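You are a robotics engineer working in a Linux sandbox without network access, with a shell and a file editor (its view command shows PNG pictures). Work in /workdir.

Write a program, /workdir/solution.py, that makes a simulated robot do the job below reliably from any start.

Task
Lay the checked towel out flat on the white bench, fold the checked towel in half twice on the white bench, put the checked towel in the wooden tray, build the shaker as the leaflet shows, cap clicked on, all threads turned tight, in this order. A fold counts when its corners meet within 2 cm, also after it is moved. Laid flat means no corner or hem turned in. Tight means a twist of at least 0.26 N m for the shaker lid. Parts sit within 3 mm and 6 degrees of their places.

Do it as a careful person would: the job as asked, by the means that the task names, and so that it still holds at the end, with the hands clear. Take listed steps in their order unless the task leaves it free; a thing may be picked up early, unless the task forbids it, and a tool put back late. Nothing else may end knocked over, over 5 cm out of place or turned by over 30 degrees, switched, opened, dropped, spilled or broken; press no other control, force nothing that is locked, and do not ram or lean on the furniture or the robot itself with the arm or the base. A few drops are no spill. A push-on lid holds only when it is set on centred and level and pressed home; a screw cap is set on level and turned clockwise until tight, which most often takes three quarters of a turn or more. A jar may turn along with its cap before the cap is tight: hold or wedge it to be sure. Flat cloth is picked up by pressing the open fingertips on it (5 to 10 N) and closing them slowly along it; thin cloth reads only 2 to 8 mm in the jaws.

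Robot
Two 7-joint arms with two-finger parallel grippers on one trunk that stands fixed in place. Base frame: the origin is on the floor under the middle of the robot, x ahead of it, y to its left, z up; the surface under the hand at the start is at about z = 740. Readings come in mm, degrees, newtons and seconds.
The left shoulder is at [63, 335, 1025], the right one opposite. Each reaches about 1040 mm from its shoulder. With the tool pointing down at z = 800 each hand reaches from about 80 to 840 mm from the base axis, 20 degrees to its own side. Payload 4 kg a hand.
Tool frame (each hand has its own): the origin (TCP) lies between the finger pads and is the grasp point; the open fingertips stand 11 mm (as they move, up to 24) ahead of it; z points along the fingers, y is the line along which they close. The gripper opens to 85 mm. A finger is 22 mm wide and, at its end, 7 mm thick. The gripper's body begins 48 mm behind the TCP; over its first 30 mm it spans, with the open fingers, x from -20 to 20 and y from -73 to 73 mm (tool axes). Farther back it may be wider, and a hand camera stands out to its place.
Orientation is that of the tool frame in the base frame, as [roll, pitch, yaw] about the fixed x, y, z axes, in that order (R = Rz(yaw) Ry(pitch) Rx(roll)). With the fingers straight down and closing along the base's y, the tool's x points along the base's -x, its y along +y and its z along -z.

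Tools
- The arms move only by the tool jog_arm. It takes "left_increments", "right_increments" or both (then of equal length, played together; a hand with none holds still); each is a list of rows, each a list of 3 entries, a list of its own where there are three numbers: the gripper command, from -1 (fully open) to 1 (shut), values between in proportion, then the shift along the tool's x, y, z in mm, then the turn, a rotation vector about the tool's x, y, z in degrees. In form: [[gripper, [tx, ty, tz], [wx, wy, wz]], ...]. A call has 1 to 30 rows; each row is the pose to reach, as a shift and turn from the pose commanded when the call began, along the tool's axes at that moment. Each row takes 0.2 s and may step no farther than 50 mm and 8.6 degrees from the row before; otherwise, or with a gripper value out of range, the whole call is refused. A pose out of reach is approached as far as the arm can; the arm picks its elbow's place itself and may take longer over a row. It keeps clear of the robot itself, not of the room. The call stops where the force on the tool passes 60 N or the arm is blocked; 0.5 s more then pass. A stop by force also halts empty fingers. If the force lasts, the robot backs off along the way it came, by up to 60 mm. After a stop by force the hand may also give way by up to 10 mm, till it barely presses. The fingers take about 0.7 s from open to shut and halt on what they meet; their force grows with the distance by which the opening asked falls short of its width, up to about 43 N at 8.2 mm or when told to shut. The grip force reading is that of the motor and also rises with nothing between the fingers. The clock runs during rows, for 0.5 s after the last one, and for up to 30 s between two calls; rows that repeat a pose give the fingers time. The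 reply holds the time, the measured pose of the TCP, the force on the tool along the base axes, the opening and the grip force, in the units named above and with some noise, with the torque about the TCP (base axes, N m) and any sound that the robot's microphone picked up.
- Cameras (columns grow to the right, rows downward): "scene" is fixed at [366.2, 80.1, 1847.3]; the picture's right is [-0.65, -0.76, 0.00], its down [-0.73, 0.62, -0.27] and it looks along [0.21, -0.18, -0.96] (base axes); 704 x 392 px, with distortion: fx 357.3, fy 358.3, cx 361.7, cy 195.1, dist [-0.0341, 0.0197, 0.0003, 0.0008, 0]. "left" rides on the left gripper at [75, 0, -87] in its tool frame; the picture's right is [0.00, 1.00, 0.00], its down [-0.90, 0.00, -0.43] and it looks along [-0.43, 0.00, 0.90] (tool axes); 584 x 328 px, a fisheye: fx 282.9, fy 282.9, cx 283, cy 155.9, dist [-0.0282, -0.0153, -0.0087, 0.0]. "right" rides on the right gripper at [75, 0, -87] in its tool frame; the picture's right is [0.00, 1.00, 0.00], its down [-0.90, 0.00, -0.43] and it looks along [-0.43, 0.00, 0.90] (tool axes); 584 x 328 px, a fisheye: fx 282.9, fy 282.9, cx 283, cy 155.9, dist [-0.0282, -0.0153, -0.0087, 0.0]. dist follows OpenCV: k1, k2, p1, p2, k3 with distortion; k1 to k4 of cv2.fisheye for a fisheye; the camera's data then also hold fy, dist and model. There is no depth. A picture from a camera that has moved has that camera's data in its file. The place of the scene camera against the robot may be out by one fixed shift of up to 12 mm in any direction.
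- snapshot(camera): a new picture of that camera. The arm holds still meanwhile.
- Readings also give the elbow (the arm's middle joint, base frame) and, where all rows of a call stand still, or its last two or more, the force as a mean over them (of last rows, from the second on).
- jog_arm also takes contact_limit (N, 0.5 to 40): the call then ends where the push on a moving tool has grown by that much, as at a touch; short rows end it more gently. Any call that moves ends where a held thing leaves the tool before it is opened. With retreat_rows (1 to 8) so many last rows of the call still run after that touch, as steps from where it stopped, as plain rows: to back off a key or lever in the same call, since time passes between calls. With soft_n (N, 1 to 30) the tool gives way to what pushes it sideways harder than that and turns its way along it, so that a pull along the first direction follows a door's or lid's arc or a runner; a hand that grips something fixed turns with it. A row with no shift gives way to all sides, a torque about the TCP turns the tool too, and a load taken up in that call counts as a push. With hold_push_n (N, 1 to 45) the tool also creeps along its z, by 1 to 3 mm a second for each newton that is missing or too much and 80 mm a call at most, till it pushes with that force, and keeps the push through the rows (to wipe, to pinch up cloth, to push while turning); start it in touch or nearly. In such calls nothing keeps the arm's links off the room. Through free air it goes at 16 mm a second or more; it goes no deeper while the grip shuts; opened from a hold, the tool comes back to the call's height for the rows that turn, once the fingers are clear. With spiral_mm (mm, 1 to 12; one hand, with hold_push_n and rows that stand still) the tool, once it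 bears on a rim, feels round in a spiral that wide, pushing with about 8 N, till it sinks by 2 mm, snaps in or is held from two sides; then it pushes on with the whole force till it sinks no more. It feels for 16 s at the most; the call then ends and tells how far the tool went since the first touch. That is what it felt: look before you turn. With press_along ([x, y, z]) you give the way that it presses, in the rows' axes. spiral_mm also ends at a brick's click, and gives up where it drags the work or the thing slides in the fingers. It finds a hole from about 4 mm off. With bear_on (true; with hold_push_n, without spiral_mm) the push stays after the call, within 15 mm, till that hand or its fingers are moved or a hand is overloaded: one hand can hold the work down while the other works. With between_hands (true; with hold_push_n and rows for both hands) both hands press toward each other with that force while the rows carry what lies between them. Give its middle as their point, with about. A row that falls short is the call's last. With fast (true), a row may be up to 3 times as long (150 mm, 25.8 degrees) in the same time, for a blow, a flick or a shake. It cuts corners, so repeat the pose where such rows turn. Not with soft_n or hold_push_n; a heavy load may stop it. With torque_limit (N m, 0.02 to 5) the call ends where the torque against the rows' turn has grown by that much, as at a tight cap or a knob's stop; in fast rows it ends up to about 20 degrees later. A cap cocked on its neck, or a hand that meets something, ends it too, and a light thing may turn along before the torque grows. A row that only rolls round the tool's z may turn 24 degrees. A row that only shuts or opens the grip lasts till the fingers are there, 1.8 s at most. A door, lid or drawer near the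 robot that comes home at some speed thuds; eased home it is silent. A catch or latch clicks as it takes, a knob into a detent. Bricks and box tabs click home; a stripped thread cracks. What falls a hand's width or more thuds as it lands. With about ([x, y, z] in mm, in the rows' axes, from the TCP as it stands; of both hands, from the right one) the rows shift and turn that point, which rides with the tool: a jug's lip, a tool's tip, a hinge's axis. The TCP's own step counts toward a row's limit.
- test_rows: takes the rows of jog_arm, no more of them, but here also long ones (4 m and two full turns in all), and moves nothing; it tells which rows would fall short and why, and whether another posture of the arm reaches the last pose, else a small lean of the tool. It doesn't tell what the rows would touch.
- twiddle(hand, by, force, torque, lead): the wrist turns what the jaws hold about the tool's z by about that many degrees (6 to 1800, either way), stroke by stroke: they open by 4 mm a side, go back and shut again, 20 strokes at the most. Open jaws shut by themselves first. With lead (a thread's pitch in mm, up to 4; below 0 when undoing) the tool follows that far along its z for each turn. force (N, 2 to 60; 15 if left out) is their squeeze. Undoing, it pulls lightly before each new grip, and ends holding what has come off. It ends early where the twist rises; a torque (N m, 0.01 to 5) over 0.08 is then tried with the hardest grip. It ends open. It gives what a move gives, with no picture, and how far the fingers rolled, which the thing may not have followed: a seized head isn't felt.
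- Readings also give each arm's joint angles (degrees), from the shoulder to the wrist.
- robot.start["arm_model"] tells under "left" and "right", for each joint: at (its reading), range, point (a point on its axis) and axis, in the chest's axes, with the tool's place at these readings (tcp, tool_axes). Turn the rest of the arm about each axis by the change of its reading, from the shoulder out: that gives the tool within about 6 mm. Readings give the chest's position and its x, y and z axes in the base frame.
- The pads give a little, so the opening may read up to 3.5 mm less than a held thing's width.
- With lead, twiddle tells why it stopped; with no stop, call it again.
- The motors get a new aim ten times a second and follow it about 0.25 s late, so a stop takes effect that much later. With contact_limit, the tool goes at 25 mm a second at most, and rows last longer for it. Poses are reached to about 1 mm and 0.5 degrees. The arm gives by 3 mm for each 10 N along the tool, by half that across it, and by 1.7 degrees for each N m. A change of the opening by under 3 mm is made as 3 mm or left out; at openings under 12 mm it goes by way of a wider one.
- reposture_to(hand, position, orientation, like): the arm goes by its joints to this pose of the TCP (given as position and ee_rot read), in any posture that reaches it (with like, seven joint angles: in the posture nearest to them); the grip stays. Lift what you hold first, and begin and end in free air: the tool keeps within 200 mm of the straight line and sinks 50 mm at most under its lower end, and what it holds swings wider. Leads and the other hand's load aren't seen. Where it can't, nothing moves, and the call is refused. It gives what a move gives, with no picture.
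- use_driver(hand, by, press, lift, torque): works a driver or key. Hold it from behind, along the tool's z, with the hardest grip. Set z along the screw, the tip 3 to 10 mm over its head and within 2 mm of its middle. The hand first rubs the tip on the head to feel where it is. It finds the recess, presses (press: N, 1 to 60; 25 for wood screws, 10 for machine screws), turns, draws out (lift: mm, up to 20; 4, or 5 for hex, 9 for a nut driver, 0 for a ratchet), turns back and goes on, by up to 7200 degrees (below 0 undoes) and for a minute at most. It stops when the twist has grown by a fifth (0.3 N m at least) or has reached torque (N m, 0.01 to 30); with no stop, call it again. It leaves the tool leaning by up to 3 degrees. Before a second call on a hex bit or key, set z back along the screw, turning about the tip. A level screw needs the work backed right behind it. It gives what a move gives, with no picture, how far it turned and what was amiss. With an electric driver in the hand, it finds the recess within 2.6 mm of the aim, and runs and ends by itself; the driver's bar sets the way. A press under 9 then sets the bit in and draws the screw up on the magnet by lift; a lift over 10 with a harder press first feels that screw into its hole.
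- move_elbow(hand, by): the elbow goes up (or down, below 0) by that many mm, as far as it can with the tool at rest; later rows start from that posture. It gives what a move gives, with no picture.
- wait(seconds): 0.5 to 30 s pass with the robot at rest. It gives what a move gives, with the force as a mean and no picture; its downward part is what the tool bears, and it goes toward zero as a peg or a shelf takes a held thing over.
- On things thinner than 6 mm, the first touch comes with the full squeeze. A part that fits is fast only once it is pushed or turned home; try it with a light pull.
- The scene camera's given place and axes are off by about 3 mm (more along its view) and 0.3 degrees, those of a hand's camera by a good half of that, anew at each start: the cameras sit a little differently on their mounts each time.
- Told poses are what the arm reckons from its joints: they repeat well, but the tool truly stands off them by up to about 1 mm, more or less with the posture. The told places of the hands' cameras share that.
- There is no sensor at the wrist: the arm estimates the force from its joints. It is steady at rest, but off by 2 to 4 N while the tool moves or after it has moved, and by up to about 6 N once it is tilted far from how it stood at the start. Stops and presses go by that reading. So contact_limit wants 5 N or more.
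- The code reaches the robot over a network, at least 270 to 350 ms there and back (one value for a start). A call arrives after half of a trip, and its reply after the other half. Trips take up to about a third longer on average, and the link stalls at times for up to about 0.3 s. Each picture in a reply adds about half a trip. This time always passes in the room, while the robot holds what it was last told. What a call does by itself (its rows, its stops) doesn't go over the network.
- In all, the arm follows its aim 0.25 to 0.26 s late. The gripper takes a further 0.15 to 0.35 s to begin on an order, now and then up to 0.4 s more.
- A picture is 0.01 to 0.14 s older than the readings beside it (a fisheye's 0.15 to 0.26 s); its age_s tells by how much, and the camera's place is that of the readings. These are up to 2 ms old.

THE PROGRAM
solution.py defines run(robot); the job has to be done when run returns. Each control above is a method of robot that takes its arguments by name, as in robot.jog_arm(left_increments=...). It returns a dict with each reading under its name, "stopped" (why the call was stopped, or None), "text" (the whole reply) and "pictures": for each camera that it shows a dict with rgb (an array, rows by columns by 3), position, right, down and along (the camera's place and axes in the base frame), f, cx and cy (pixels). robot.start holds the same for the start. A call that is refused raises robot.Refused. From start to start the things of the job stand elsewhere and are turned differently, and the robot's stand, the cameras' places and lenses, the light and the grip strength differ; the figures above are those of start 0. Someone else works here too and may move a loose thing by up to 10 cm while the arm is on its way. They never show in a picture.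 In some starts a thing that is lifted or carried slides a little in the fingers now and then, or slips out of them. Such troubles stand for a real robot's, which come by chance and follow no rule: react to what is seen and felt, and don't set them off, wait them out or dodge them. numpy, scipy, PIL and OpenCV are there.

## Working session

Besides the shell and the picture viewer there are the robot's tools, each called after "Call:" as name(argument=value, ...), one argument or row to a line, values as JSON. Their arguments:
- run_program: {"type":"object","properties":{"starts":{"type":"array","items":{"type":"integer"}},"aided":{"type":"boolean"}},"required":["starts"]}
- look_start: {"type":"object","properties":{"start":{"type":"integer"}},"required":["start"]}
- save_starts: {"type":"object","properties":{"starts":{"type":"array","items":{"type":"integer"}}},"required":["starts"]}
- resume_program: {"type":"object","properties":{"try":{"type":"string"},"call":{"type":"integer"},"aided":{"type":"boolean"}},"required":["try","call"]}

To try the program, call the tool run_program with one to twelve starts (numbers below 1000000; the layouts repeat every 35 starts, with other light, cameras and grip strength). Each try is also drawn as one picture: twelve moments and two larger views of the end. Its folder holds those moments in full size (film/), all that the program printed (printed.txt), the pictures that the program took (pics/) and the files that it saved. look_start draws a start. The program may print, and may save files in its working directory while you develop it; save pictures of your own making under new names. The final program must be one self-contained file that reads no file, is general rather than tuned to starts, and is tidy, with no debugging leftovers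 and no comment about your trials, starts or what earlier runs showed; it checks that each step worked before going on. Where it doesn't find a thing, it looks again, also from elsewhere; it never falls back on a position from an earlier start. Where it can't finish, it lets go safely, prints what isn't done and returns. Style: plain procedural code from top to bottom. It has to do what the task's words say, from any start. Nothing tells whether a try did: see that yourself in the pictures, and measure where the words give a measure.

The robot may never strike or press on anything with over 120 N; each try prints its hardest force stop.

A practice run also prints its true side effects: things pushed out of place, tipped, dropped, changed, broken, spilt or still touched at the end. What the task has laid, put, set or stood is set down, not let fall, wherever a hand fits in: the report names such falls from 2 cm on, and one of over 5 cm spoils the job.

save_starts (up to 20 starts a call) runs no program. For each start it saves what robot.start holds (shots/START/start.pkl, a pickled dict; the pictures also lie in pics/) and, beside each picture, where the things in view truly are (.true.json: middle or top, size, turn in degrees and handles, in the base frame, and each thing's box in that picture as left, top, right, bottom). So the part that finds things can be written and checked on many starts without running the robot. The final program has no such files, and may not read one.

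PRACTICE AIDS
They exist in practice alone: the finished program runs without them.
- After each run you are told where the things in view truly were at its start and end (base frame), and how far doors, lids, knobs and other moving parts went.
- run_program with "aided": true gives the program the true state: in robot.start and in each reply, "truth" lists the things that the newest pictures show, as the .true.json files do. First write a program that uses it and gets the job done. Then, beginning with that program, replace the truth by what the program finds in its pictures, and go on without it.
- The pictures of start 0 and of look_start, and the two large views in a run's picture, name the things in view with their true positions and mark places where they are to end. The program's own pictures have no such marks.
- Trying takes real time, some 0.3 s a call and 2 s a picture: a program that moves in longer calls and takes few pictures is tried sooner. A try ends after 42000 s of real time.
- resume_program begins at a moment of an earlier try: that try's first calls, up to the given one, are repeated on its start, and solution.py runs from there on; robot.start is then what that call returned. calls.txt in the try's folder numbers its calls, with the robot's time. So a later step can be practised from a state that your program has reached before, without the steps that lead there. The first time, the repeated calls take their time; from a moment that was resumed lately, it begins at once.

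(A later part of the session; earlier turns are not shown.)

```bash
cd /workdir; sed -n 1,300p src/c_towel.py
```

```text
# ---------------------------------------------------------------- holding cloth

def clamp(hands):
    """Shuts the fingers with their full force, which they only reach once they are off the bench."""
    play({hand: [here(hand, 6), here(hand, 6, 3 * UP), here(hand, 0, 3 * UP), here(hand, 0, 3 * UP)] for hand in hands})
    for _ in range(3):
        weak = [hand for hand in hands if now["reply"][hand + "_finger_force"] < 19]
        if weak:
            play({hand: [here(hand, gap(hand) + 4, UP), here(hand, 0, UP), here(hand, 0, UP)] for hand in weak})


def pinch(spots, opening):
    """Presses the open fingertips on the cloth at {hand: (place, yaw)} and closes them along it."""
    aim.update({hand: (yaw, UPRIGHT) for hand, (place, yaw) in spots.items()})
    tilts = {hand: level_tilt(hand, np.r_[place, TOP + 8], yaw) for hand, (place, yaw) in spots.items()}
    log("    >> tilts", {hand: round(float(np.linalg.norm(t))) for hand, t in tilts.items()})  #dev
    glide({hand: by_tips(hand, np.r_[place, TOP + 60], yaw, tilts[hand], opening) for hand, (place, yaw) in spots.items()})
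    for opening in (opening, opening + 6, opening + 12):
        goals = {hand: by_tips(hand, np.r_[place, TOP + 8], yaw, tilts[hand], opening) for hand, (place, yaw) in spots.items()}
        play({hand: line(pos(hand), rot(hand), *goal, step=99, count=3) + [goal] * 2 for hand, goal in goals.items()})
        closing = [opening] * 3 + list(np.linspace(opening, 13, (opening - 8) // 5))
        bear({hand: [here(hand, g, rot(hand)[:, 2] * (tip_reach(opening) - tip_reach(g))) for g in closing] for hand in spots}, 7)
        clamp(list(spots))
        spots = {hand: spots[hand] for hand in spots if gap(hand) < 0.5}
        if not spots:
            return
        play({hand: [here(hand, opening + 6)] * 2 for hand in spots})
    raise Trouble("the fingers did not catch the towel")


def sweep(goals, count, power=1.0, yaws=None, tilt=None):
    """Carries pinched cloth to {hand: fingertips}, starting and ending softly. With a power over 1 it goes across early."""
    progress = np.cumsum(np.convolve(np.ones(count), np.ones(4))) / (4 * count)
    paths = {}
    for hand, goal in goals.items():
        start, (yaw0, tilt0) = tip(hand), aim[hand]
        aim[hand] = yaw1, tilt1 = yaws[hand] if yaws else yaw0, tilt0 if tilt is None else tilt
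        offset = turn_vector(rot(hand) @ by_tips(hand, start, yaw0, tilt0)[1].T)
        paths[hand] = []
        for s in progress:
            tips = start + (goal - start) * [1 - (1 - s) ** power, 1 - (1 - s) ** power, s]
            r = by_tips(hand, tips, yaw0 + (yaw1 - yaw0) * s, np.multiply(tilt0, 1 - s) + np.multiply(tilt1, s))[1]
            r = turn(offset * (1 - s)) @ r
            paths[hand].append((tips - 24 * r[:, 2], r, 0))
    play(paths)
    check_held(goals)


def check_held(hands):
    if any(gap(hand) < 0.4 for hand in hands):
        raise Trouble("the towel slipped out of the fingers")


def has_layers(hand, count):
    return 0.9 * count - 0.2 < gap(hand) < count + 3.3


def let_go(hands, opening, rise=80):
    play({hand: [here(hand, opening)] * 3 + line(pos(hand), rot(hand), *here(hand, opening, (UP - rot(hand)[:, 2]) * rise / 2), count=5)
          for hand in hands})


def scoop(place, inward, opening):
    """The right hand takes the far end of the edge that the left holds up: one finger holds it down while the other slides in under it.
    That slackens the edge, so the left hand draws it straight before the fingers shut."""
    def pose(g, lead=0):
        tilt = np.cross(np.r_[inward, 0], UP) * min(10, math.degrees(math.asin(2 / (g + 7))))
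        p, r, _ = by_tips("right", np.r_[place + inward * (opening - 10 - g / 2), TOP + 9], yaw_across(inward, 0), tilt, g)
        return p, r, max(13, g - lead)
    first, slack = pose(opening), pos("left")
    move("right", first[0] + 40 * UP, first[1], opening)
    if move("right", first[0], step=8, contact_limit=12):
        return False
    tw("scoop", "right")  #dev
    closing = [pose(g, 5) for g in np.linspace(opening, 13, (opening - 8) // 5)]
    bear({"right": [first] * 3 + closing}, 10, press_along=downward("right"), bear_on=True)
    tw("raised", "right")  #dev
    move("left", slack + 10 * unit(tip("left") - tip("right")), step=3)
    tw("drawn", "right")  #dev
    clamp(["right"])
    log("    >> scoop", gap("right"))  #dev
    tw("scooped", "right")  #dev
    if has_layers("right", 2):
        return True
    move("left", slack, step=3)
    return False


def grip_overhang(hand, place, inward, r, opening, way, bite, layers):
    """Takes a hem that hangs over the bench's edge by its two faces, or else lets it be. The lower fingertip follows way: (inward, z)."""
    side = np.sign(r[:2, 1] @ inward)
    drift = 1.3 * (r[:2, 2] - inward * (r[:2, 2] @ inward)) / -r[2, 2]

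    def pose(s, z, g=opening):
        return by_finger(np.r_[place + inward * s + drift * (TOP + 8 - z), z], r, g, side)
    entry = pose(*way[0])
    move(hand, pose(way[0][0], TOP + 50)[0], r, opening)
    move(hand, pose(way[0][0], TOP + 8)[0])
    if move(hand, entry[0], step=5, contact_limit=10):
        deepest = way[0][1] + pos(hand)[2] - entry[0][2] + 2
        log("    !! deepest", deepest)  #dev
        if deepest > TOP - 10:
            raise Trouble("there is no room for the fingers beside the bench")
        way = [(s, max(z, deepest)) for s, z in way]
    play({hand: line(pos(hand), rot(hand), *pose(*way[1]), count=3) + [pose(*point) for point in way[2:] + way[-1:]]})
    tw("under", hand)  #dev
    last, z = way[-1]
    closing = [pose(last + (bite - last) * s, z, opening + (13 - opening) * s) for s in np.linspace(0, 1, 13)]
    play({hand: jaws_first(closing) + [pose(bite, z, 0)] * 3})
    if now["reply"][hand + "_finger_force"] < 19:
        clamp([hand])
    log("    >> overhang", gap(hand))  #dev
    if has_layers(hand, layers):
        return True
    tw("missed", hand)  #dev
    play({hand: jaws_first(closing[::-1]) + [pose(*point) for point in way[-1:] + way[::-1]] + [pose(way[0][0], TOP + 50)]})
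    return False


def slide_off(hand, way, opening):
    """Opens a little, with the lower finger kept still, draws the fingers out along this way and lifts them."""
    tips, r = tip(hand), rot(hand)
    shifts = [np.multiply(way, s) for s in (0, 0, 0, *range(0, 50, 5))]
    play({hand: [by_finger(tips + shift, r, opening, -1) for shift in shifts + [shifts[-1] + z * UP for z in (15, 50)]]})


# ---------------------------------------------------------------- the towel

LONG, WIDE = 452.0, 314.0


def look_pose(hand, centre):
    """A pose beside centre from which the hand's camera looks straight down."""
    side = 1 if hand == "left" else -1
    return np.r_[centre + [0, side * 165], TOP + 260], turn([-25 * side, 0, 0]) @ down(-90 * side), 85


def hover(centre):
    goals = {hand: look_pose(hand, np.array(centre, float)) for hand in HANDS}
    for hand in reversed(HANDS):
        if np.linalg.norm(turn_vector(goals[hand][1] @ rot(hand).T)) > 50:
            swing(hand, *goals[hand][:2])
    glide(goals)


def look_down(centre):
    hover(centre)
    return [snap(hand) for hand in HANDS]


def find_scene():
    """Finds the towel, the bench's front edge, the foot of the leaflet and the tray."""
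    first = [prepared(now["robot"].start["pictures"][hand], 85) for hand in HANDS]
    if now["reply"]["right_joint angles"][1] < 0 or now["reply"]["right_elbow"][1] < -450:
        call("move_elbow", hand="right", by=120)
    swing("left", [430, 200, 1080], down(-120))
    first.append(snap("left"))
    outline = towel_outline(first, (550, -100), 450)
    centres = [(520, -100), (520, 80), (520, -250)]
    if outline is not None:
        centres.insert(0, outline.mean(0))
    for _ in range(6):
        centre = centres.pop(0)
        mark("start")  #dev
        pics = look_down(centre)
        outline = towel_outline(pics, centre, 330)
        if outline is not None and np.linalg.norm(outline.mean(0) - centre) < 25:
            break
        if outline is not None:
            centres.insert(0, outline.mean(0))
        if not centres:
            raise Trouble("the towel was not found")
    if outline is None:
        raise Trouble("the towel was not found")
    middle, near = outline.mean(0), outline[:, 0].min()
    edge = front_edge(pics, middle[1], near - 150, near + 25) or front_edge(look_down(centre - [80, 0]), middle[1], near - 220, near + 25)
    if edge is None:
        raise Trouble("the bench's edge was not found")
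    scene.update(middle=middle, outline=outline, edge=edge, foot=leaflet_foot(pics, middle[1], edge + 385, edge + 560))
    scene["tray"] = tray_pose(first + pics, middle + [30, 320], edge) or look_at_tray(middle + [30, 320])
    log("    >> scene", middle.round(), round(edge, 1), [round(scene["foot"](middle[1] + y)) for y in (-156, 156)], scene["tray"])  #dev
    return pics


def look_at_tray(guess):
    for shift in ((0, -50), (0, 70), (110, 0), (-90, 0)):
        p = np.r_[guess + shift, TOP + 280]
        swing("left", p, lean("left", p, -90))
        mark("tray")  #dev
        tray = tray_pose([snap("left")], guess, scene["edge"])
        if tray:
            log("    >> tray", tray)  #dev
            return tray
    raise Trouble("the tray was not found")


def tray_rim(near, far):
    """The y of the tray's rightmost point between these distances from the bench's edge."""
    centre, angle = scene["tray"]
    corners = [centre + (a * heading(angle) + b * heading(angle + 90))[:2] for a, b in ((-145, 110), (-145, -110), (145, -110), (145, 110))]
    rim = np.vstack([np.linspace(a, b, 40) for a, b in zip(corners, corners[1:])])
    return rim[(rim[:, 0] > scene["edge"] + near) & (rim[:, 0] < scene["edge"] + far), 1].min(initial=1000)


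def nudge_tray():
    """Slides the tray a little to the left where it leaves the towel too little room. Tells whether it did."""
    need = min(40, scene["middle"][1] + max(191 - tray_rim(-50, 240), 161 - tray_rim(-50, LONG + 13)))
    log("    >> nudge", round(need))  #dev
    if need < 8:
        return False
    centre, angle = scene["tray"]
    pose = lambda s, z: by_tips("left", np.r_[centre, TOP + z] + s * heading(angle + 90), angle - 90, opening=85)
    move("left", *pose(60, 140))
    move("left", *pose(60, 16), step=20)
    move("left", *pose(93 + need, 16), step=6, contact_limit=25)
    play({"left": [here("left", 85, shift) for shift in ((0, -12, 0), (0, -12, 120))]})
    scene["tray"] = look_at_tray(centre + [0, need])
    return True


def nudge_leaflet():
    """Slides the leaflet a little back where it leaves the towel too little room. Tells whether it did."""
    ys = {"left": scene["middle"][1] + 50, "right": scene["middle"][1] - 140}
    need = {hand: np.clip(scene["edge"] + LONG - 2 - scene["foot"](y), -14, 36) for hand, y in ys.items()}
    log("    >> leaflet", need)  #dev
    if max(need.values()) < 16:
        return False
    hover(scene["middle"])

    def pose(hand, s, z):
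        side = 1 if hand == "left" else -1
        return by_tips(hand, np.array([scene["foot"](ys[hand]) - 7 + s, ys[hand], TOP + z + 3]), -90 * side, (-20 * side, 0, 0))
    play({hand: [pose(hand, -40, 90), pose(hand, -14, 30), pose(hand, -14, 9), pose(hand, -14, 9)] for hand in HANDS})
    tw("leaflet", "left")  #dev
    goals = {hand: pose(hand, need[hand] + 50 * pose(hand, need[hand], 9)[1][0, 2], 9) for hand in HANDS}
    play({hand: line(pos(hand), rot(hand), *goal, count=10) for hand, goal in goals.items()}, contact_limit=12)
    tw("leaflet pushed", "left")  #dev
    play({hand: [here(hand, 0, shift) for shift in ((-10, 0, 8), (-50, 0, 90))] for hand in HANDS})
    return True


def pinch_row(cells, row, left, right, opening):
    """Pinches the towel with both hands, at these offsets (away, to the left) from the two outer squares of a row."""
    a, b = check_at(cells, row, 7)[0], check_at(cells, row, 0)[0]
    across = unit(a - b)
    axes = np.array([-left_of(across), across])
    pinch({"left": (a + left @ axes, yaw_across(axes[0], -90)), "right": (b + right @ axes, yaw_across(axes[0], 90))}, opening)


def lay_back(y, longer):
    """Lifts the pinched towel, so that its flaps fall open, and lays it down with its far hem first. It hangs longer by {hand: mm}."""
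    near = min(scene["edge"], math.sqrt(700 ** 2 - (SHOULDER["left"][1] - y - 135) ** 2) - 237)
    left, right = tip("left"), tip("right")
    sides = {"left": left[1], "right": right[1] + 4}
    sweep({hand: np.array([left[0] - 33, sides[hand], TOP + 290 + longer[hand]]) for hand in HANDS}, 12, yaws={"left": -90, "right": 90})
    y -= (sides["left"] + sides["right"]) / 2
    sweep({hand: np.array([near + 380, y + sides[hand], TOP + 270 + longer[hand]]) for hand in HANDS}, 7)
    sweep({hand: np.array([near + 125 - longer[hand], y + sides[hand], TOP + 35 + 0.7 * longer[hand]]) for hand in HANDS}, 14, 1.35)
    let_go(HANDS, 45)


def shake_out(pics, y):
    """Takes the crumpled towel at two squares on its far side and lays it down anew."""
    outline = towel_outline(pics, scene["middle"], 330)
    if outline is None:
        raise Trouble("the towel was lost from sight")
    dots = np.array([p for pic in pics for p in dark_checks(pic, TOP + 4)])

    def square(offset):
        nearest = dots[np.linalg.norm(dots - outline.mean(0) - offset, axis=1).argmin()]
        return dots[np.linalg.norm(dots - nearest, axis=1) < 14].mean(0)
    pinch({"left": (square((34, 129)) + [14.5, -5], -90), "right": (square((72, -140)) + [8, -18], 90)}, 50)
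    lay_back(y - 18, {"left": 0, "right": 35})


def drape(cells, reach, y, far):
    """Hangs the towel by the ends of its far hem in front of the bench, and draws it up over the edge till that hem is at far."""
    def hold(columns, aside):
        seen = [column for column in columns if (0, column) in cells] or columns[:1]
        column = next((column for column in seen if reach[column] >= 22), seen[0])
        return 14 if reach[column] >= 22 else -5, aside if column == columns[0] else PITCH * (column - columns[0])
    edge = scene["edge"]
    holds = {"left": hold((7, 6), -5), "right": hold((0, 1), -19)}
    pinch_row(cells, 0, holds["left"], holds["right"], 46)
    span = 7 * PITCH + holds["left"][1] - holds["right"][1]
    span = np.clip(np.linalg.norm(tip("left") - tip("right")), span - 8, span + 1)
    sides = {"left": y + span / 2, "right": y - span / 2}
    to = lambda x, z, way: {hand: np.array([x, sides[hand], z]) + way * (holds[hand][0] - 14) for hand in HANDS}
    sweep(to(edge - 25, TOP + 445, UP), 22, 0.8, {"left": -90, "right": 90})
    sweep(to(edge - 20, TOP + 260, UP), 6)
    sweep(to(far - 42, TOP + 28, heading(0)), 22, tilt=(0, -20, 0))
    sweep(to(far - 42, TOP + 20, heading(0)), 2)
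    stroke = [(0, 0), (0, 0), (6, -3), (12, -6), (18, -9), (24, -11), (20, 5), (15, 25), (10, 45), (5, 65)]
    play({hand: [here(hand, 24, (x, 0, z)) for x, z in stroke] for hand in HANDS})


def pull_back(cells, row, by):
    """Draws the towel a little toward the robot, which unrolls its far hem and brings that within reach."""
```

```bash
cd /workdir; sed -n 300,600p src/c_towel.py
```

```text
    """Draws the towel a little toward the robot, which unrolls its far hem and brings that within reach."""
    pinch_row(cells, row, (0, -13), (0, -10), 46)
    sweep({hand: tip(hand) + [-by, 0, 0.4 * by] for hand in HANDS}, 12, yaws={"left": -90, "right": 90})
    let_go(HANDS, 45)


def row_counts(cells, rows):
    return np.array([sum((row, column) in cells for column in range(8)) for row in range(rows)])


def lies_flat(cells, reach, least, far):
    """All rows of squares show, but for one that hangs over the bench's edge, and the far hem runs out fully in at least so many columns."""
    counts = row_counts(cells, 11)
    if counts[:10].min() < 6 or counts[:10].sum() < 77 or ((reach >= 22) & (reach <= 40)).sum() < least:
        return False
    return counts[10] >= 5 or check_at(cells, 10, 4)[0][0] < scene["edge"] + 10 and check_at(cells, 0, 4)[0][0] > far - 58


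def lay_flat(pics):
    y = min(scene["middle"][1] + 8, tray_rim(-50, LONG + 13) - WIDE / 2 - 12)
    far = min(scene["foot"](y - WIDE / 2) + 2, scene["foot"](y + WIDE / 2) + 2, scene["edge"] + LONG + 13)
    cells, reach = {}, None
    for attempt in range(8):
        counts = row_counts(cells, 10)
        depth = check_at(cells, 0, 4)[0][0] - scene["edge"] if cells else 0
        try:
            mark("l1")  #dev
            if counts[5:8].sum() >= 18 and depth > 335:
                pull_back(cells, 6, 105)
            elif counts[:4].sum() < 18:
                shake_out(pics, y)
            elif depth > 245 and (min(reach[[0, 7]]) < 22 or (reach < 22).sum() > 1 or UNROLL and attempt == 1):
                pull_back(cells, 2, 80)
            else:
                mark("flat")  #dev
                drape(cells, reach, y, far)
        except Trouble:
            log("    !! flat step failed")  #dev
            let_go_safely()
        pics = look_down((scene["edge"] + 215, y))
        cells = scene["cells"] = lattice(pics, TOP + 2.5)
        reach = hem_reach(pics, cells) if cells else None
        log("    >> rows", row_counts(cells, 11), reach)  #dev
        if attempt == 1 and FORCE: continue  #dev
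        if lies_flat(cells, reach, 8 - attempt // 2, far):
            return
    raise Trouble("the towel would not lie flat")


def fold_across():
    """Lifts the towel by its middle line, so that it hangs doubled, and draws it on to the bench with its hems overhanging."""
    edge = scene["edge"]
    y = min(scene["middle"][1] + 8, tray_rim(-50, 240) - 186)
    pinch_row(scene["cells"], 5, (4, -13), (6, -10), 44)
    span, skew = np.linalg.norm(tip("left") - tip("right")), 10
    left = y + WIDE / 2 - 18
    to = lambda x, z: {"left": np.array([x, left, z]), "right": np.array([x, left - span, z])}
    sweep(to(tip("left")[0], TOP + 250), 10, yaws={"left": -90, "right": 90})
    sweep(to(edge - 40, TOP + 250), 9)
    sweep(to(edge - 20, TOP + 160), 4)
    goals, slant = to(edge + 184, TOP + 12), math.degrees(skew / span)
    goals["right"][0] += skew
    sweep(goals, 18, yaws={"left": slant - 90, "right": slant + 90}, tilt=(0, 20, 0))
    let_go(HANDS, 30)
    for shift in (165, 130):
        mark("f1")  #dev
        scene["views"] = look_down((max(edge + shift, 235 + shift), y))
        scene["cells"] = lattice(scene["views"], TOP + 6)
        counts = row_counts(scene["cells"], 8)
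        log("    >> rows", counts)  #dev
        if counts[1:5].sum() >= 26 and counts[6:].sum() <= 3:
            return
    raise Trouble("the first fold is not even")


def carry(goals, rolls, count):
    """Carries the flap to {hand: fingertips}, while the hands roll to {hand: roll}."""
    paths = {}
    for hand, goal in goals.items():
        start, roll = tip(hand), now[hand + " roll"]
        offset = turn_vector(rot(hand) @ rolled(hand, start, roll).T)
        paths[hand] = []
        for s in np.arange(1, count + 1) / count:
            tips = start + (goal - start) * s
            r = turn(offset * (1 - s)) @ rolled(hand, tips, roll + (rolls[hand] - roll) * s)
            paths[hand].append((tips - 24 * r[:, 2], r, 0))
        now[hand + " roll"] = rolls[hand]
    play(paths)
    check_held(goals)


def tension():
    return (now["reply"]["left_force"][0] - now["reply"]["right_force"][0]) / 2


def take_left_side(cells):
    """The left hand takes the two overhanging corners and lifts the left edge by them. Then the right takes the far end of that edge."""
    edge, ahead, leftward = scene["edge"], np.array([1.0, 0]), np.array([0, 1.0])
    square, away, across = check_at(cells, 5, 7)
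    side = (square + 13 * across)[1]
    corner = np.array([edge - 16, side - 6 + stripes_end(scene["views"][0], np.array([edge - 2, side]), ahead, leftward)])
    log("    >> left side", round(corner[1] + 6 - side))  #dev
    above = np.r_[corner + 20, TOP + 120]
    swing("left", above, rolled("left", above, -28, 12))
    square = check_at(cells, 0, 7)[0]
    above = np.r_[square + [0, -145], TOP + 190]
    swing("right", above, lean("right", above, 0))
    play({"right": [by_tips("right", np.r_[square - 20 * away - 30 * across, TOP + z], 0, (0, 15, 0)) for z in (60, 60, 30, 12, 12)]})
    bear({"right": [here("right", 0)] * 4}, 9, press_along=downward("right"), bear_on=True)
    way = [(-16, TOP - 41), (16, TOP - 40), (16, TOP - 25), (19, TOP - 8), (26, TOP + 7)]
    r = rolled("left", np.r_[corner, TOP], -28, 12)
    if not any(grip_overhang("left", corner + shift, -leftward, r, 85, way, 33, 2) for shift in ((0, 0), (1, 4), (2, -4), (0, 9))):
        raise Trouble("the fingers did not catch the two corners")
    tw("c shut", "left")  #dev
    move("right", pos("right") + 25 * UP, step=10)
    now.update({"left roll": -28, "right roll": 0})
    carry({"left": tip("left") + [3 - 75 * rot("left")[0, 2], -13, 53]}, {"left": -15}, 6)
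    if gap("left") < 2.05:
        raise Trouble("one of the two corners slipped out of the fingers")
    for attempt in range(5):
        above = np.r_[square + [0, -10], TOP + 120]
        move("right", above, lean("right", above, 0), 80)
        mark("rod")  #dev
        seen = end_check(snap("right"), square, ahead, leftward, 11)
        log("    >> rod end moved", None if seen is None else (seen - square).round())  #dev
        if seen is not None and (seen - square)[1] > -20 and np.linalg.norm(seen - square) < 45:
            square = seen
        place = square - 3 * away + (5 - min(attempt, 3)) * across
        place[1] = max(place[1] - 4, min(place[1], tray_rim(place[0] - edge - 14, place[0] - edge + 14) - 26))
        if scoop(place, -across, 44):
            return
        let_go(["right"], 44, 40)
    raise Trouble("the fingers did not catch the end of the fold")


def slid_by(pics, corner, along):
    """How far the lower half has slid to the left at its near and its far end, going by its outer squares."""
    dots = np.array([p for pic in pics for p in dark_checks(pic, TOP + 4)]).reshape(-1, 2) - corner
    ahead, off = dots @ along, dots @ left_of(along) - 32
    shown = (abs(off) < 24) & (ahead > 5) & (ahead < 240) & (dots[:, 0] + corner[0] > scene["edge"] + 10)
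    outer = shown & ~(shown & (abs(ahead - ahead[:, None]) < 15) & (off < off[:, None] - 10)).any(1)
    halves = [(np.median(ahead[half]), np.median(off[half])) for half in (outer & (ahead < 120), outer & (ahead >= 120)) if half.any()]
    log("    >> outer", np.round(halves).tolist())  #dev
    if len(halves) == 2 and halves[1][0] - halves[0][0] > 100:
        return np.polyval(np.polyfit(*np.transpose(halves), 1), (0, LONG / 2))
    return [np.median(off[outer]) if outer.any() else 0] * 2


def lower_corners(y):
    """The two right corners of the half that lies on the bench, which are expected at about this y."""
    ahead, leftward = np.array([1.0, 0]), np.array([0, 1.0])
    mark("f2 top")  #dev
    near = end_check(snap("left"), np.array([scene["edge"] + 30, y + 36]), -ahead, -leftward)
    far = end_check(snap("right"), np.array([scene["edge"] + 235, y + 30]), ahead, -leftward)
    log("    >> base", near, far)  #dev
    if near is None and far is None:
        raise Trouble("the towel's lower half was not seen")
    near, far = far - [203, -20] if near is None else near, near + [203, -20] if far is None else far
    along = unit(far - near)
    return near - 25 * along - 32 * left_of(along), far + 3 * along - 32 * left_of(along)


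def fold_along():
    """Turns the left half over on to the right one like a page, and aims it at where the lower corners are seen."""
    square, away, across = check_at(scene["cells"], 5, 0)
    near = square - 22 * away - 32 * across
    take_left_side(scene["cells"])
    edge, span, slack = scene["edge"], np.linalg.norm(tip("right") - tip("left")) + 1, math.inf

    def flap(x, y, z, far_y, far_z, left_roll, right_roll, count):
        """Carries the flap on, and brings the hands closer for the next step where they stretch its edge."""
        nonlocal span
        far = np.array([x + math.sqrt(span ** 2 - (far_y - y) ** 2 - (far_z - z) ** 2), far_y, TOP + far_z])
        carry({"left": np.array([x, y, TOP + z]), "right": far}, {"left": left_roll, "right": right_roll}, count)
        if tension() > slack + 1.8:
            span = max(span - tension() + slack, 202)
    y = tip("right")[1] - 8
    rest = max(min(tray_rim(-50, 240) - 222, scene["middle"][1] - 36), near[1] + 30)
    flap(edge + 12, y, 55, y + 4, 50, -15, -10, 6)
    span, slack = np.clip(span + 2, 211, 218), np.clip(tension(), 0, 1.5)
    flap(edge + 12, rest + 245, 74, rest + 268, 76, -10, -5, 8)
    flap(edge + 14, rest + 174, 130, rest + 192, 129, 0, 0, 6)
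    near, far = lower_corners(rest)

    def approach(short, z, far_z, roll, count):
        log("    >> corners", near.round(), far.round())  #dev
        flap(near[0] + 9, near[1] + 39 + short, z, far[1] + 32 + short, far_z, roll, roll * 8 / 7, count)
    approach(128, 127, 130, 0, 2)
    approach(92, 100, 123, 13, 4)
    for step in ((52, 62, 102, 26, 5), (22, 36, 72, 31, 4)):
        approach(*step)
        mark("f2 pull")  #dev
        slid = slid_by([snap(hand) for hand in HANDS], near, unit(far - near))
        near, far = near + [0, slid[0]], far + [0, slid[1]]
    for step in ((7, 21, 44, 34, 3), (1, 14, 22, 35, 2)):
        approach(*step)
        along = unit(far - near)
        mark("f2 low")  #dev
        near = near + [0, 2 - side_line(snap("left"), near + along * max(-2, edge - 6 - near[0]), along, -left_of(along))]
    approach(0, 12, 15, 35, 2)
    tw("f2 laid", "left")  #dev
    slide_off("right", (0.15, -0.8, 0.5), 26)
    tw("f2 far off", "right")  #dev
    slide_off("left", (-1, 0, 0), 13)
    tw("f2 open", "left")  #dev
    above = np.r_[max(near[0] + 80, 380), near[1] + 300, TOP + 220]
    move("left", above, lean("left", above, 0), 85)
    scene["packet"] = near, unit(far - near)
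    check_packet(near)


def check_packet(corner):
    """The squares of the top layer must lie in rows that end about over this corner of the lower one."""
    middle = corner + [LONG / 4, WIDE / 4]
    for shift, height in ((25, 230), (-20, 190), (-60, 150)):
        p = np.r_[middle + [shift, 0], TOP + height]
        move("right", p, lean("right", p, 0), 85)
        mark("packet")  #dev
        pic = snap("right")
        cells = lattice([pic], TOP + 9)
        rows = np.flatnonzero(row_counts(cells, 8) >= 2)
        log("    >> packet", row_counts(cells, 8))  #dev
        if 3 <= len(rows) <= 6 and np.linalg.norm(check_at(cells, rows[-1], 0)[0] - corner - [33, 0]) < 55:
            return
    if towel_outline([pic], middle, 200) is None:
        raise Trouble("the folded towel was not found")
    print("The folded towel's top layer is not smooth.")


def take_packet(r):
    """The right hand slides the packet a little over the bench's edge, and the left takes all its layers there."""
    edge, (corner, along) = scene["edge"], scene["packet"]
    x, y = corner + along * LONG / 2 + left_of(along) * (WIDE / 4 - 5) + [32, 0]
    aside, above = np.array([x, y - 170, TOP + 220]), np.array([edge - 12, corner[1] + 30, TOP + 130])
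    move("right", aside, lean("right", aside, 0), 70)
    swing("left", above, r)
    play({"right": [by_tips("right", np.array([x, y, TOP + z]), 0, opening=70) for z in (90, 60, 25, 8, 2, 2)]})
    free, overhang, shy = 22, 22, np.interp(edge, (230, 330), (6, 0))
    for _ in range(4):
        mark("t pushed")  #dev
        pics = [snap("left")]
        while corner[0] > edge - overhang + 3 and len(pics) < 9:
            short = min(corner[0] - edge + overhang, 22)
            log("    >> short", round(short), corner.round())  #dev
            shifts = np.linspace(0, short + free, 3 + int(short + free) // 4)
            play({"right": [here("right", 70, (-shift, 0, 0)) for shift in (*shifts[1:], shifts[-1])]})
            pics.append(snap("left"))
            corner, free = corner + checks_shift(pics[-2:], corner + [50, 45], (-0.5 * short - 2, 0)), 0
        log("    >> hem", corner.round())  #dev
        deep = min(edge - 7 - corner[0], 27)
        depth = 22 if deep < 21 or edge < 260 else 32
        way = [(-12, TOP - depth), (deep - shy, TOP - depth + 1), (deep - 0.7 * shy, TOP - depth / 2), (deep, TOP - 4), (deep + 5, TOP + 10)]
        if grip_overhang("left", corner + [0, 30], np.array([1.0, 0]), r, 85, way, deep + 9 + shy, 4):
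            tw("t pinched", "left")  #dev
            play({"right": [here("right", 70, shift) for shift in ((6, 0, 8), (8, 0, 50), (40, -200, 190))]})
            return
        move("left", above)
        overhang = min(overhang + 5, 32, edge - 205)
    raise Trouble("the fingers did not catch all the layers")


def put_in_tray():
    """Lifts the packet by its hems and draws it over the tray's far rim down into the tray."""
    centre, angle = scene["tray"] = look_at_tray(scene["tray"][0])
    slope = np.interp(scene["edge"], (230, 330), (30, 42))
    sideways = np.clip((-200 - scene["packet"][0][1]) / 4.7, 0, 16)

    def slant(yaw, back):
        return turn_vector(turn(heading(yaw + 90) * -back) @ turn(heading(yaw) * -sideways))
    take_packet(turn(slant(0, slope)) @ down(-90))
    aim["left"] = (-90, slant(0, slope))
    sweep({"left": np.r_[tip("left")[:2] + [170, 0], TOP + 290]}, 15, 0.8, tilt=slant(0, 0))
    along = heading(angle)[:2]
    sweep({"left": np.r_[centre + 160 * along, TOP + 290]}, 14, yaws={"left": angle - 90}, tilt=slant(angle, 0))
    tw("t hang", "left")  #dev
    sweep({"left": np.r_[centre + 160 * along, TOP + 255]}, 3)
    sweep({"left": np.r_[centre - 86 * along - 44 * left_of(along), TOP + 15]}, 22, 1.2, tilt=slant(angle, 30))
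    tw("t laid", "left")  #dev
    tips, r = tip("left"), rot("left")
    side = np.sign(r[:2, 1] @ along)
    retreat = [(6, 0, 13), (6, 0, 13), (10, 0, 20), (10, 0, 26), (10, 0, 26)] + [(10 + 4 * k, 7 * k, 26) for k in range(1, 9)]
    play({"left": [by_finger(tips + np.r_[-along * back, z], r, opening, side) for back, z, opening in retreat]})
    for shift in (-25, 30):
        p = np.r_[centre + [0, shift], TOP + 230]
        move("left", p, lean("left", p, -90), 85)
        mark("end")  #dev
        outline = towel_outline([snap("left")], centre, 220)
        log("    >> in tray", None if outline is None else (outline.mean(0) - centre).round())  #dev
        if outline is not None and np.linalg.norm(outline.mean(0) - centre) < 50:
            return
    raise Trouble("the towel does not lie well inside the tray")
```

```bash
cd /workdir; sed -n 1,280p src/d_shaker.py
```

```text
# ---------------------------------------------------------------- the shaker's parts

# Width in the jaws, opening to come down with, radius; over the part's foot: where the fingertips meet something, where they hold.
PARTS = {"strainer": (9.3, 24, 27, 22, 24), "ball": (39, 60, 21, 0, 5), "ring": (60, 80, 32, 0, 1.5),
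         "lid": (60.5, 80, 32, 0, 5), "cap": (26.7, 48, 15, 0, 6)}
# Height of a part's foot over the bench when it has been set on, how much more means that it stands on a rim, spirals to try then.
SEATS = {"strainer": (129, 8, (5, 8)), "ring": (124.5, 14, ()), "lid": (143, 3, (5,)), "cap": (157.5, 7, (5, 8))}
RIM = 151  # height of the bottle's mouth
# Where the right hand looks over the parts: ahead of the bench's edge, to the left of the towel's middle, pitch.
LOOKOUTS = ((160, -223, 0), (290, -263, -20), (130, -70, 0), (320, -90, -10), (90, -330, 0))

loose = {}  # the parts still to be put in, and where they were last seen
misses = {}  # how often a part would not go on


def open_bench(name):
    """A test for the points where this part may lie."""
    taken = [(loose["strainer"], 35)] if name == "ball" and loose.get("strainer") is not None else []
    if scene.get("held"):
        taken += [(scene["work"] + [0, y], radius) for y, radius in ((0, 45), (70, 80), (150, 90))]
    taken += [(p, 22) for p in scene["outline"][::60]]
    rim = tray_rim(-50, 600)

    def test(points):
        x, y = points[..., 0], points[..., 1]
        far = np.maximum(scene["foot"](y) + 10, scene["edge"] + 410) if name in PARTS else scene["edge"] + 450
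        good = (x > scene["edge"] - 5) & (x < far) & (y < rim - 10)
        for (a, b), radius in taken:
            good &= (x - a) ** 2 + (y - b) ** 2 > radius ** 2
        return good
    return test


def note_parts(pics):
    centre = np.array([scene["edge"] + 215, scene["middle"][1] - 170])
    for name in loose:
        test = open_bench(name)
        place, score = max((spot(pic, name, centre, 330, allowed=test) for pic in pics), key=lambda found: found[1])
        loose[name] = place if score >= 1 else None
        log("    >> seen", name, place.round(), round(float(score), 1))  #dev
    if not scene.get("held"):
        scene["bottle"] = bottle_pose(pics, centre, 330, open_bench("bottle"))
        log("    >> seen bottle", scene["bottle"])  #dev


def fly(p, yaw=0, tilt=UPRIGHT):
    """Takes the empty right hand to a place, over the top of everything."""
    r = lean("right", p, yaw, tilt)
    if np.linalg.norm((p - pos("right"))[:2]) > 130 or np.linalg.norm(turn_vector(r @ rot("right").T)) > 25:
        if pos("right")[2] < TOP + 215:
            move("right", np.r_[pos("right")[:2], TOP + 230])
        above = np.r_[p[:2], max(p[2], TOP + 230)]
        swing("right", above, lean("right", above, yaw, tilt))
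    move("right", p, r, 85)


def survey(wanted=None):
    """Looks over the parts from two places, and from more as long as the wanted one is not seen."""
    pics = []
    for x, y, pitch in LOOKOUTS:
        fly(np.array([scene["edge"] + x, scene["middle"][1] + y, TOP + 270]), 0, (0, pitch, 0))
        mark("survey")  #dev
        pics.append(snap("right"))
        if len(pics) >= 2:
            note_parts(pics)
            if wanted is None or dict(loose, bottle=scene["bottle"])[wanted] is not None:
                return pics
    raise Trouble(f"the {wanted} was not found")


def locate(name):
    """Looks at a part from right above it, and gives that picture."""
    for _ in range(6):
        if loose[name] is None:
            survey(name)
        guess = loose[name]
        if scene.get("held") and np.linalg.norm(guess - scene["work"]) < 110:
            step_aside(guess)
        fly(np.r_[guess, TOP + 190])
        mark("close " + name)  #dev
        pic = snap("right")
        place, score = spot(pic, name, guess, 110, allowed=open_bench(name))
        log("    >> close", name, (place - scene["bias"]).round(1), round(float(score), 1))  #dev
        loose[name] = place - scene["bias"] if score >= 1 else None
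        if score >= 1 and np.linalg.norm(place - guess) < 25:
            return pic
    raise Trouble(f"the {name} was not found")


def obstacles(*but):
    """What stands about on the bench, as (place, radius, top)."""
    things = [(place, PARTS[name][2] + 22 * (name == "ring"), TOP + 48) for name, place in loose.items() if place is not None and name not in but]
    if scene["bottle"] and "bottle" not in but:
        middle, tilt, _ = scene["bottle"]
        things.append((middle[:2], 34 if tilt < 20 else 80, TOP + 174))
    return things


def lowest(place, r, drop, things):
    """The lowest height at which the right hand, with a load that reaches down by drop, clears everything here."""
    outline = ((place, 48, -drop), (place, 78, 30), (place + 75 * r[:2, 0], 38, 55))
    return max([TOP + 21 + drop] + [top + 10 - under for centre, radius, top in things for p, reach, under in outline
                                    if np.linalg.norm(p - centre) < radius + reach])


def free_yaw(centre, opening, things, tried):
    """The least turn of the hand, away from those tried, at which its fingers, and beside the bottle its body, have room."""
    def room(yaw):
        ahead, across = heading(yaw)[:2], heading(yaw + 90)[:2]
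        fingers = [(centre + side * across * (opening / 2 + s), 12) for side in (1, -1) for s in (0, 12)]
        body = [(centre + side * across * 55, 22) for side in (1, -1)] + [(centre + 75 * ahead, 35)]
        return min([6] + [np.linalg.norm(p - place) - radius - reach for place, radius, top in things
                          for p, reach in fingers + body * (top > TOP + 60)])
    return max(range(-90, 91, 10), key=lambda yaw: room(yaw) - abs(yaw) / 30 - sum(9 * heading(yaw - t)[0] ** 16 for t in tried))


def grasp(name):
    """Feels for the surface beside a part and takes the part. Gives the TCP's place as seen from the middle of its foot."""
    width, opening, _, met, held = PARTS[name]
    tried = []
    for _ in range(6):
        pic, centre, things = locate(name), loose[name], obstacles(name, "ring" if name == "ball" else None)
        loop = [(centre + 44 * heading(loop_heading(pic, centre, TOP + 12))[:2], 24, TOP)] if name == "ring" else []
        scene["tilt"], az = cap_pose(pic, centre + scene["bias"]) if name == "cap" else (0, 0)
        yaw = az if scene["tilt"] == 90 else free_yaw(centre, opening, things + loop, tried)
        r = lean("right", np.r_[centre, TOP + 70], yaw)
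        place, reach = centre - 10 * r[:2, 2], tip_reach(opening)
        if abs(yaw) > 25:
            swing("right", np.r_[place, TOP + 200], r)
        move("right", np.r_[place, max(TOP + 58 + reach, lowest(place, r, reach, things))], r, opening)
        touched = sink("right", TOP - 7 + met + reach)
        level = pos("right")[2] - reach - met
        log("    >> touch", name, yaw, touched, round(level, 1))  #dev
        if touched and level < TOP + (19 if name == "ball" else 12):
            play({"right": [(np.r_[place, level + held + tip_reach(width)], r, opening)] * 2})
            jaws("right", 0)
            log("    >> got", name, gap("right"))  #dev
            if holds(name):
                return pos("right") - np.r_[centre, level - 20 * by_wall(name)]
            jaws("right", opening)
        tried.append(yaw)
        move("right", np.r_[place, TOP + 190])
    raise Trouble(f"the {name} could not be picked up")


def by_wall(name):
    """Whether one finger has gone inside the ring, as it does where the ring lies askew. The ring then hangs lower."""
    return name == "ring" and 3 < gap("right") < 8


def holds(name):
    width, slack = (60, 6) if name == "bottle" else (PARTS[name][0], 9 if name == "ball" else 4.5)
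    return abs(gap("right") - width) < slack or by_wall(name)


def bring(name, grip, place):
    """Carries a part low over the bench to above this place. Tells whether it is still in the fingers."""
    start, r, things = pos("right")[:2], rot("right"), obstacles(name)
    stops = np.linspace(start, place + grip[:2], 2 + int(np.linalg.norm(place + grip[:2] - start) / 22))
    heights = [lowest(p, r, grip[2], things) for p in stops]
    way = [np.r_[p, max(heights[max(k - 1, 0):k + 3])] for k, p in enumerate(stops)] + [np.r_[stops[-1], heights[-1]]] * 2
    way[0][2] = max(way[0][2], pos("right")[2])
    play({"right": [(p, r, 0) for p in way]})
    if holds(name):
        return True
    log("    >> SLIPPED", name)  #dev
    if name in loose:
        loose[name] = pos("right")[:2] if pos("right")[2] - grip[2] < TOP + 70 else None
    rise()
    return False


def rise(z=TOP + 230):
    move("right", np.r_[pos("right")[:2], max(z, pos("right")[2])], step=30)


def set_down(name, grip, place):
    if bring(name, grip, place):
        sink("right", TOP + 10)
        jaws("right", PARTS[name][1])
        loose[name] = place
        rise(TOP + 190)


def free_place(pics, near):
    """An even, empty place among the parts."""
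    points = grid((scene["edge"] + 200, scene["middle"][1] - 265), 190, TOP + 4, 2.0)
    steps = [np.hypot(*np.gradient(cv2.GaussianBlur(np.log(sample(pic, points).mean(-1) + 0.1), (7, 7), 0))) for pic in pics]
    seen = np.isfinite(steps)
    even = seen.any(0) & (np.where(seen, steps, 0).sum(0) < 0.05 * seen.sum(0))
    room = np.minimum(2 * cv2.distanceTransform(np.uint8(even), cv2.DIST_L2, 3), 30)
    for place, radius, _ in obstacles():
        room += np.minimum(np.linalg.norm(points[..., :2] - place, axis=-1) - radius - 50, 0)
    inside = (abs(points[..., 0] - scene["edge"] - 250) < 125) & (abs(points[..., 1] - points[..., 1].mean()) < 55)
    score = np.where(inside, room - np.linalg.norm(points[..., :2] - near, axis=-1) / 60, -999)
    return points[np.unravel_index(score.argmax(), score.shape)][:2]


def make_room(pics):
    """Moves the parts that lie where the towel is to be spread. Tells whether the hand went over to them."""
    def in_the_way():
        return [name for name, place in loose.items() if place is not None and place[1] > scene["middle"][1] - WIDE / 2 - 28]
    note_parts(pics)
    if not in_the_way():
        return False
    move("left", pos("left") + [0, 100, 0])
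    pics = survey()
    for _ in range(4):
        for name in in_the_way():
            place = free_place(pics, loose[name])
            log("    >> clear", name, place)  #dev
            set_down(name, grasp(name), place)
    rise()
    return True


# ---------------------------------------------------------------- the bottle

def locate_bottle():
    for _ in range(6):
        if scene["bottle"] is None:
            survey("bottle")
        guess = scene["bottle"][0][:2]
        fly(np.r_[guess, TOP + 250])
        mark("close bottle")  #dev
        scene["bottle"] = bottle_pose([snap("right")], guess, 180, open_bench("bottle"))
        log("    >> close bottle", scene["bottle"])  #dev
        if scene["bottle"] and np.linalg.norm(scene["bottle"][0][:2] - guess) < 30:
            return scene["bottle"]
    raise Trouble("the bottle was not found")


def raise_bottle(middle, tilt, az):
    """Stands a toppled bottle up. Where the hand can't get at it for that, it lays it nearer, with its mouth ahead."""
    p, yaw = middle + 12 * bottle_axis(tilt, az), float(np.clip(az, -160, 170))
    for pitch in np.arange(tilt - (58 if abs(az) < 60 else 90), -41, -1):
        r = turn(UP * yaw) @ turn([0, pitch, 0]) @ down(0)
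        if wrist_span("right", p, r) < 716:
            break
    slant, (x, y) = tilt - pitch, scene["work"]
    swing("right", p - 70 * r[:, 2] + 70 * UP, r)
    move("right", p - 70 * r[:, 2], r, 85)
    move("right", p - 2 * r[:, 2], step=15, contact_limit=12)
    jaws("right", 0)
    if slant < 76:
        place, height, r = np.array([max(x + 60, 560), y]), 87, turn(UP * -10) @ turn([0, -slant, 0]) @ down(0)
    else:
        place, height, r = np.array([min(x, 520), y - 20]), 31, turn([0, 90 - slant, 0]) @ down(0)
    log("    >> raise", slant, pitch, yaw, gap("right"))  #dev
    if holds("bottle"):
        move("right", p + [-25, 0, 90], step=20)
    if holds("bottle"):
        swing("right", np.r_[place, TOP + 160], r)
    if holds("bottle"):
        move("right", np.r_[place, TOP + height + 16], step=20)
        sink("right", TOP + height - 12)
    scene["bottle"] = (pos("right"), 0, 0)
    jaws("right", 85)
    move("right", pos("right") - 60 * rot("right")[:, 2] + 10 * UP, step=20)
    rise(TOP + 260)


def shift_bottle(centre):
    """Carries the standing bottle to the work place. Tells whether it got there."""
    r = lean("right", np.r_[centre, TOP + 185], 0)
    move("right", np.r_[centre, TOP + 185], r)
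    if not move("right", np.r_[centre, TOP + 118], step=15, contact_limit=10):
        jaws("right", 0)
    there = holds("bottle") and bring("bottle", np.array([0, 0, 118]), scene["work"]) and sink("right", TOP + 100)
    scene["bottle"] = (pos("right"), 0, 0)
    jaws("right", 85)
    rise(TOP + 250)
    return there


def hold_bottle():
    """The left hand takes the bottle from the side. Tells whether it has it."""
    r = turn(heading(-175) * 60) @ down(95)
```

```bash
cd /workdir; sed -n 280,550p src/d_shaker.py
```

```text
    r = turn(heading(-175) * 60) @ down(95)
    p = np.r_[scene["work"] - 6 * heading(-85)[:2], TOP + 63]
    swing("left", np.r_[scene["work"] + [0, 190], TOP + 190], r)
    move("left", p - 80 * r[:, 2], r, 85)
    move("left", p, step=15)
    jaws("left", 0)
    scene["held"] = abs(gap("left") - 59) < 6
    if not scene["held"]:
        release_bottle()
    return scene["held"]


def step_aside(place):
    """The left hand carries the bottle away from a part that has come to lie beside it."""
    x, y = scene["work"]
    choices = np.clip([place[0] - 135, place[0] + 135], max(scene["edge"] + 70, 380), min(scene["edge"] + 340, 670))
    shift = max(choices, key=lambda to: min(abs(to - place[0]), 120) + 30 * ((to - place[0]) * (x - place[0]) > 0)) - x
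    log("    >> step aside", shift)  #dev
    rise()
    play({"left": [here("left", 0, (shift * s, 0, z)) for s, z in ((0, 6), (0.25, 8), (0.5, 8), (0.75, 8), (1, 8), (1, 4), (1, 0), (1, 0))]})
    scene["work"] = np.array([x + shift, y])
    scene["bottle"] = (np.r_[scene["work"], TOP + 75], 0, 0)


def release_bottle():
    jaws("left", 85)
    move("left", pos("left") - 110 * rot("left")[:, 2])
    move("left", pos("left") + [0, 90, 70])


def stand_bottle():
    scene.update(outline=np.empty((0, 2)), bottle=None)
    scene["work"] = np.array([min(scene["edge"] + 250, 580), min(scene["middle"][1] - 3, tray_rim(100, 400) - 170)])
    clear = np.r_[scene["work"] + [0, 380], TOP + 260]
    move("left", clear, lean("left", clear, -90), 85)
    placed = False
    for attempt in range(10):
        middle, tilt, az = locate_bottle()
        if tilt > 20:
            raise_bottle(middle, tilt, az)
            placed = False
        elif not placed or (abs(middle[:2] - scene["work"] - [2, 1]) > [8, 4 + attempt / 2]).any():
            placed = shift_bottle(middle[:2])
        elif hold_bottle():
            scene["bottle"] = (np.r_[scene["work"], TOP + 75], 0, 0)
            return
    raise Trouble("the bottle could not be stood up and held")


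# ---------------------------------------------------------------- building the shaker

def side_place():
    """A clear place beside the bottle."""
    x, y = scene["work"] + [110, -95]
    return np.array([min(x, scene["foot"](y) - 65), y])


def tip_over(grip):
    """Sets the toppled cap down with the end that was under the camera turned up. A few such quarter turns stand it upright."""
    place, r = side_place(), turn(25 * UP) @ turn([0, -68, 0]) @ down(0)
    if bring("cap", grip, place):
        p = np.r_[place, TOP + 70] - 16 * r[:, 2]
        rise(p[2])
        swing("right", p, r)
        sink("right", TOP + 12)
        tw("tipped", "right")  #dev
        jaws("right", 48)
        move("right", pos("right") - 40 * r[:, 2] + 20 * UP, step=15)
        loose["cap"] = place
        rise()


def hook_on(grip, aside):
    """Dips one side of the ring or lid down beside the neck, draws that side against the neck and levels it there."""
    r = rot("right")

    def pose(offset, z, tilt):
        slant = turn([0, tilt, 0]) @ turn(UP * -bearing(r[:, 0]))
        return np.r_[scene["work"] + [offset, aside], TOP + RIM + z] + slant @ grip, slant @ r, 0
    dip = [(4, z, 12) for z in (20, 20, 12, 6, 3, 1.5, 1.5)] + [(offset, 1.5, 12) for offset in (2, 0, -1.5, -2.5, -2.5)]
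    play({"right": [pose(*step) for step in dip + [(-2.5, 0, 8), (-2.5, -1.5, 4), (-2.5, -3, 0), (-1, -4, 0), (0, -4, 0)]]})


def seat(name, grip):
    """Lowers the held part on to the bottle, feeling round for its place if it bears on a rim. Tells whether it went in."""
    height, slack, spirals = SEATS[name]
    if name in ("ring", "lid"):
        hook_on(grip, (0, 1.5, -1.5, 3, -3)[misses[name] % 5])
        log("    >> hooked", now["reply"]["right_force"])  #dev
    for spiral in (*spirals, 0):
        sink("right", TOP + height + grip[2] - 6)
        log("    >> seat", name, round(pos("right")[2] - grip[2], 1), ((pos("right") - grip)[:2] - scene["work"]).round(1))  #dev
        tw("seat " + name, "right")  #dev
        proud = pos("right")[2] - grip[2] - TOP - height
        if proud < slack:
            return proud > -5 and holds(name) and not by_wall(name)
        if spiral and holds(name):
            bear({"right": [here("right", 0)] * 3}, 10, spiral_mm=spiral, press_along=downward("right"))
    return False


def fit(name, finish):
    """Fetches a part, brings it over the bottle and finishes it there. What may be askew is first set level on the bench."""
    misses[name] = 0
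    for _ in range(9):
        grip = grasp(name)
        if scene["tilt"]:
            tip_over(grip)
        elif by_wall(name) or name in ("lid", "cap") and np.linalg.norm(loose[name] - side_place()) > 20:
            set_down(name, grip, side_place())
        elif bring(name, grip, scene["work"]):
            if finish(name, grip):
                del loose[name]
                rise()
                return
            misses[name] += 1
            rise(TOP + 190 + grip[2])
            set_down(name, grip, side_place())
    raise Trouble(f"the {name} could not be put on")


def drop_in(name, grip):
    if sink("right", TOP + 147 + grip[2], 8):
        return False
    jaws("right", 52)
    return True


def set_on(name, grip):
    if not seat(name, grip):
        return False
    jaws("right", PARTS[name][1] - 8)
    return True


def twist(by, **options):
    """Turns the lid stroke by stroke. Gives how far the fingers rolled, and whether the twist rose."""
    stopped = call("twiddle", hand="right", by=by, force=20, lead=math.copysign(3.5, by), **options)
    now["right"] = gap("right")
    return abs(float(re.search(r"fingers rolled: (\S+)", now["reply"]["text"])[1])), "torque" in stopped


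def screw_on(name, grip):
    if not seat(name, grip):
        return False
    seated, total = pos("right"), 0
    for _ in range(2):
        rolled_by, tight = twist(1080, torque=0.42)
        total += rolled_by
        if tight:
            break
        move("right", seated)
    tw("screwed", "right")  #dev
    if tight and total > 250:
        jaws("right", 76)
        return True
    twist(-total - 180 if tight else -180)
    jaws("right", 0)
    return False


def clicked():
    return bool(re.search("snap|click", now["heard"]))


def press_cap(place):
    """Presses on the cap with the shut fingertips, by steps up to 54 N, and gives way to what pushes them aside."""
    for _ in range(2):
        move("right", np.r_[place, TOP + 220], step=15)
    jaws("right", 0)
    sink("right", TOP + 192)
    step = -6 * UP
    for _ in range(8):
        play({"right": [here("right", 0, step * s) for s in (0.35, 0.7, 1, 1, 1)]})
        step = (0.12, 0.12, 0.28) * (now["reply"]["right_force"] - 54 * UP)
        if clicked():
            break
    tw("pressed again", "right")  #dev
    move("right", pos("right") + 40 * UP, step=5)


def click_on(name, grip):
    now["heard"] = ""
    if not seat(name, grip):
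        return False
    place = (pos("right") - grip)[:2]
    bear({"right": [here("right", 0)] * 10}, 45, press_along=downward("right"))
    tw("pressed", "right")  #dev
    jaws("right", 40)
    for _ in range(3):
        if not clicked():
            press_cap(place)
    if not clicked():
        raise Trouble("the cap was not heard to click")
    return True


def true_up_camera():
    """The strainer in the bottle's mouth is at a known place: where the camera sees it tells the camera's own error."""
    fly(np.r_[scene["work"], TOP + 300])
    mark("bias")  #dev
    place, score = spot(snap("right"), "strainer", scene["work"], 15, TOP + SEATS["strainer"][0])
    log("    >> bias", (place - scene["work"]).round(1), round(float(score), 1))  #dev
    if score >= 1 and np.linalg.norm(place - scene["work"]) < 6:
        scene["bias"] = place - scene["work"]


def build_shaker():
    stand_bottle()
    fit("ball", drop_in)
    fit("strainer", set_on)
    true_up_camera()
    fit("ring", set_on)
    fit("lid", screw_on)
    fit("cap", click_on)
    release_bottle()
    tw("end", "right")  #dev


# ---------------------------------------------------------------- the job

def spread_towel():
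    pics = find_scene()
    if make_room(pics) | nudge_tray() | nudge_leaflet():
        pics = look_down(scene["middle"])
        scene["foot"] = leaflet_foot(pics, scene["middle"][1], scene["edge"] + 385, scene["edge"] + 560)
        log("    >> foot", [round(scene["foot"](scene["middle"][1] + y)) for y in (-156, 156)])  #dev
    lay_flat(pics)


def let_go_safely():
    """Lowers what the hands hold till it is borne, opens them and draws them back."""
    holding = [hand for hand in HANDS if now[hand] == 0 and gap(hand) > 0.4 and not (hand == "left" and scene.get("held"))]
    hanging = [hand for hand in holding if gap(hand) < 7 and pos(hand)[2] > TOP + 170]
    try:
        if hanging:
            ahead = max(0, scene["edge"] + 250 - min(pos(hand)[0] for hand in hanging))
            glide({hand: here(hand, 0, (ahead, 0, 0)) for hand in hanging})
        for hand in holding:
            move(hand, pos(hand) - UP * max(0, tip(hand)[2] - TOP - 15), step=5, contact_limit=8)
    except (Trouble, now["robot"].Refused):
        print("What the hands hold could not be lowered all the way.")
    for hand in reversed(HANDS):
        try:
            jaws(hand, min(85, gap(hand) + 25))
            move(hand, pos(hand) - 70 * rot(hand)[:, 2] + 30 * UP, step=20)
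        except (Trouble, now["robot"].Refused):
            print(f"The {hand} hand could not be drawn back.")


def run(robot):
    for memory in (now, aim, scene, loose):
        memory.clear()
    now.update(robot=robot, reply=robot.start, heard="", left=85, right=85)
    scene.update(bias=np.zeros(2))
    loose.update(dict.fromkeys(PARTS))
    steps = [("laying the towel flat", spread_towel), ("the first fold", fold_across), ("the second fold", fold_along),
             ("putting the towel in the tray", put_in_tray), ("building the shaker", build_shaker)]
    return dev_run(steps)  #dev
    for k, (_, step) in enumerate(steps):
        try:
            step()
        except (Trouble, robot.Refused) as trouble:
            let_go_safely()
            print(f"Stopped: {trouble}. Not done: {', '.join(name for name, _ in steps[k:])}.")
            return
    print("The towel lies folded in the tray and the shaker is built.")
```

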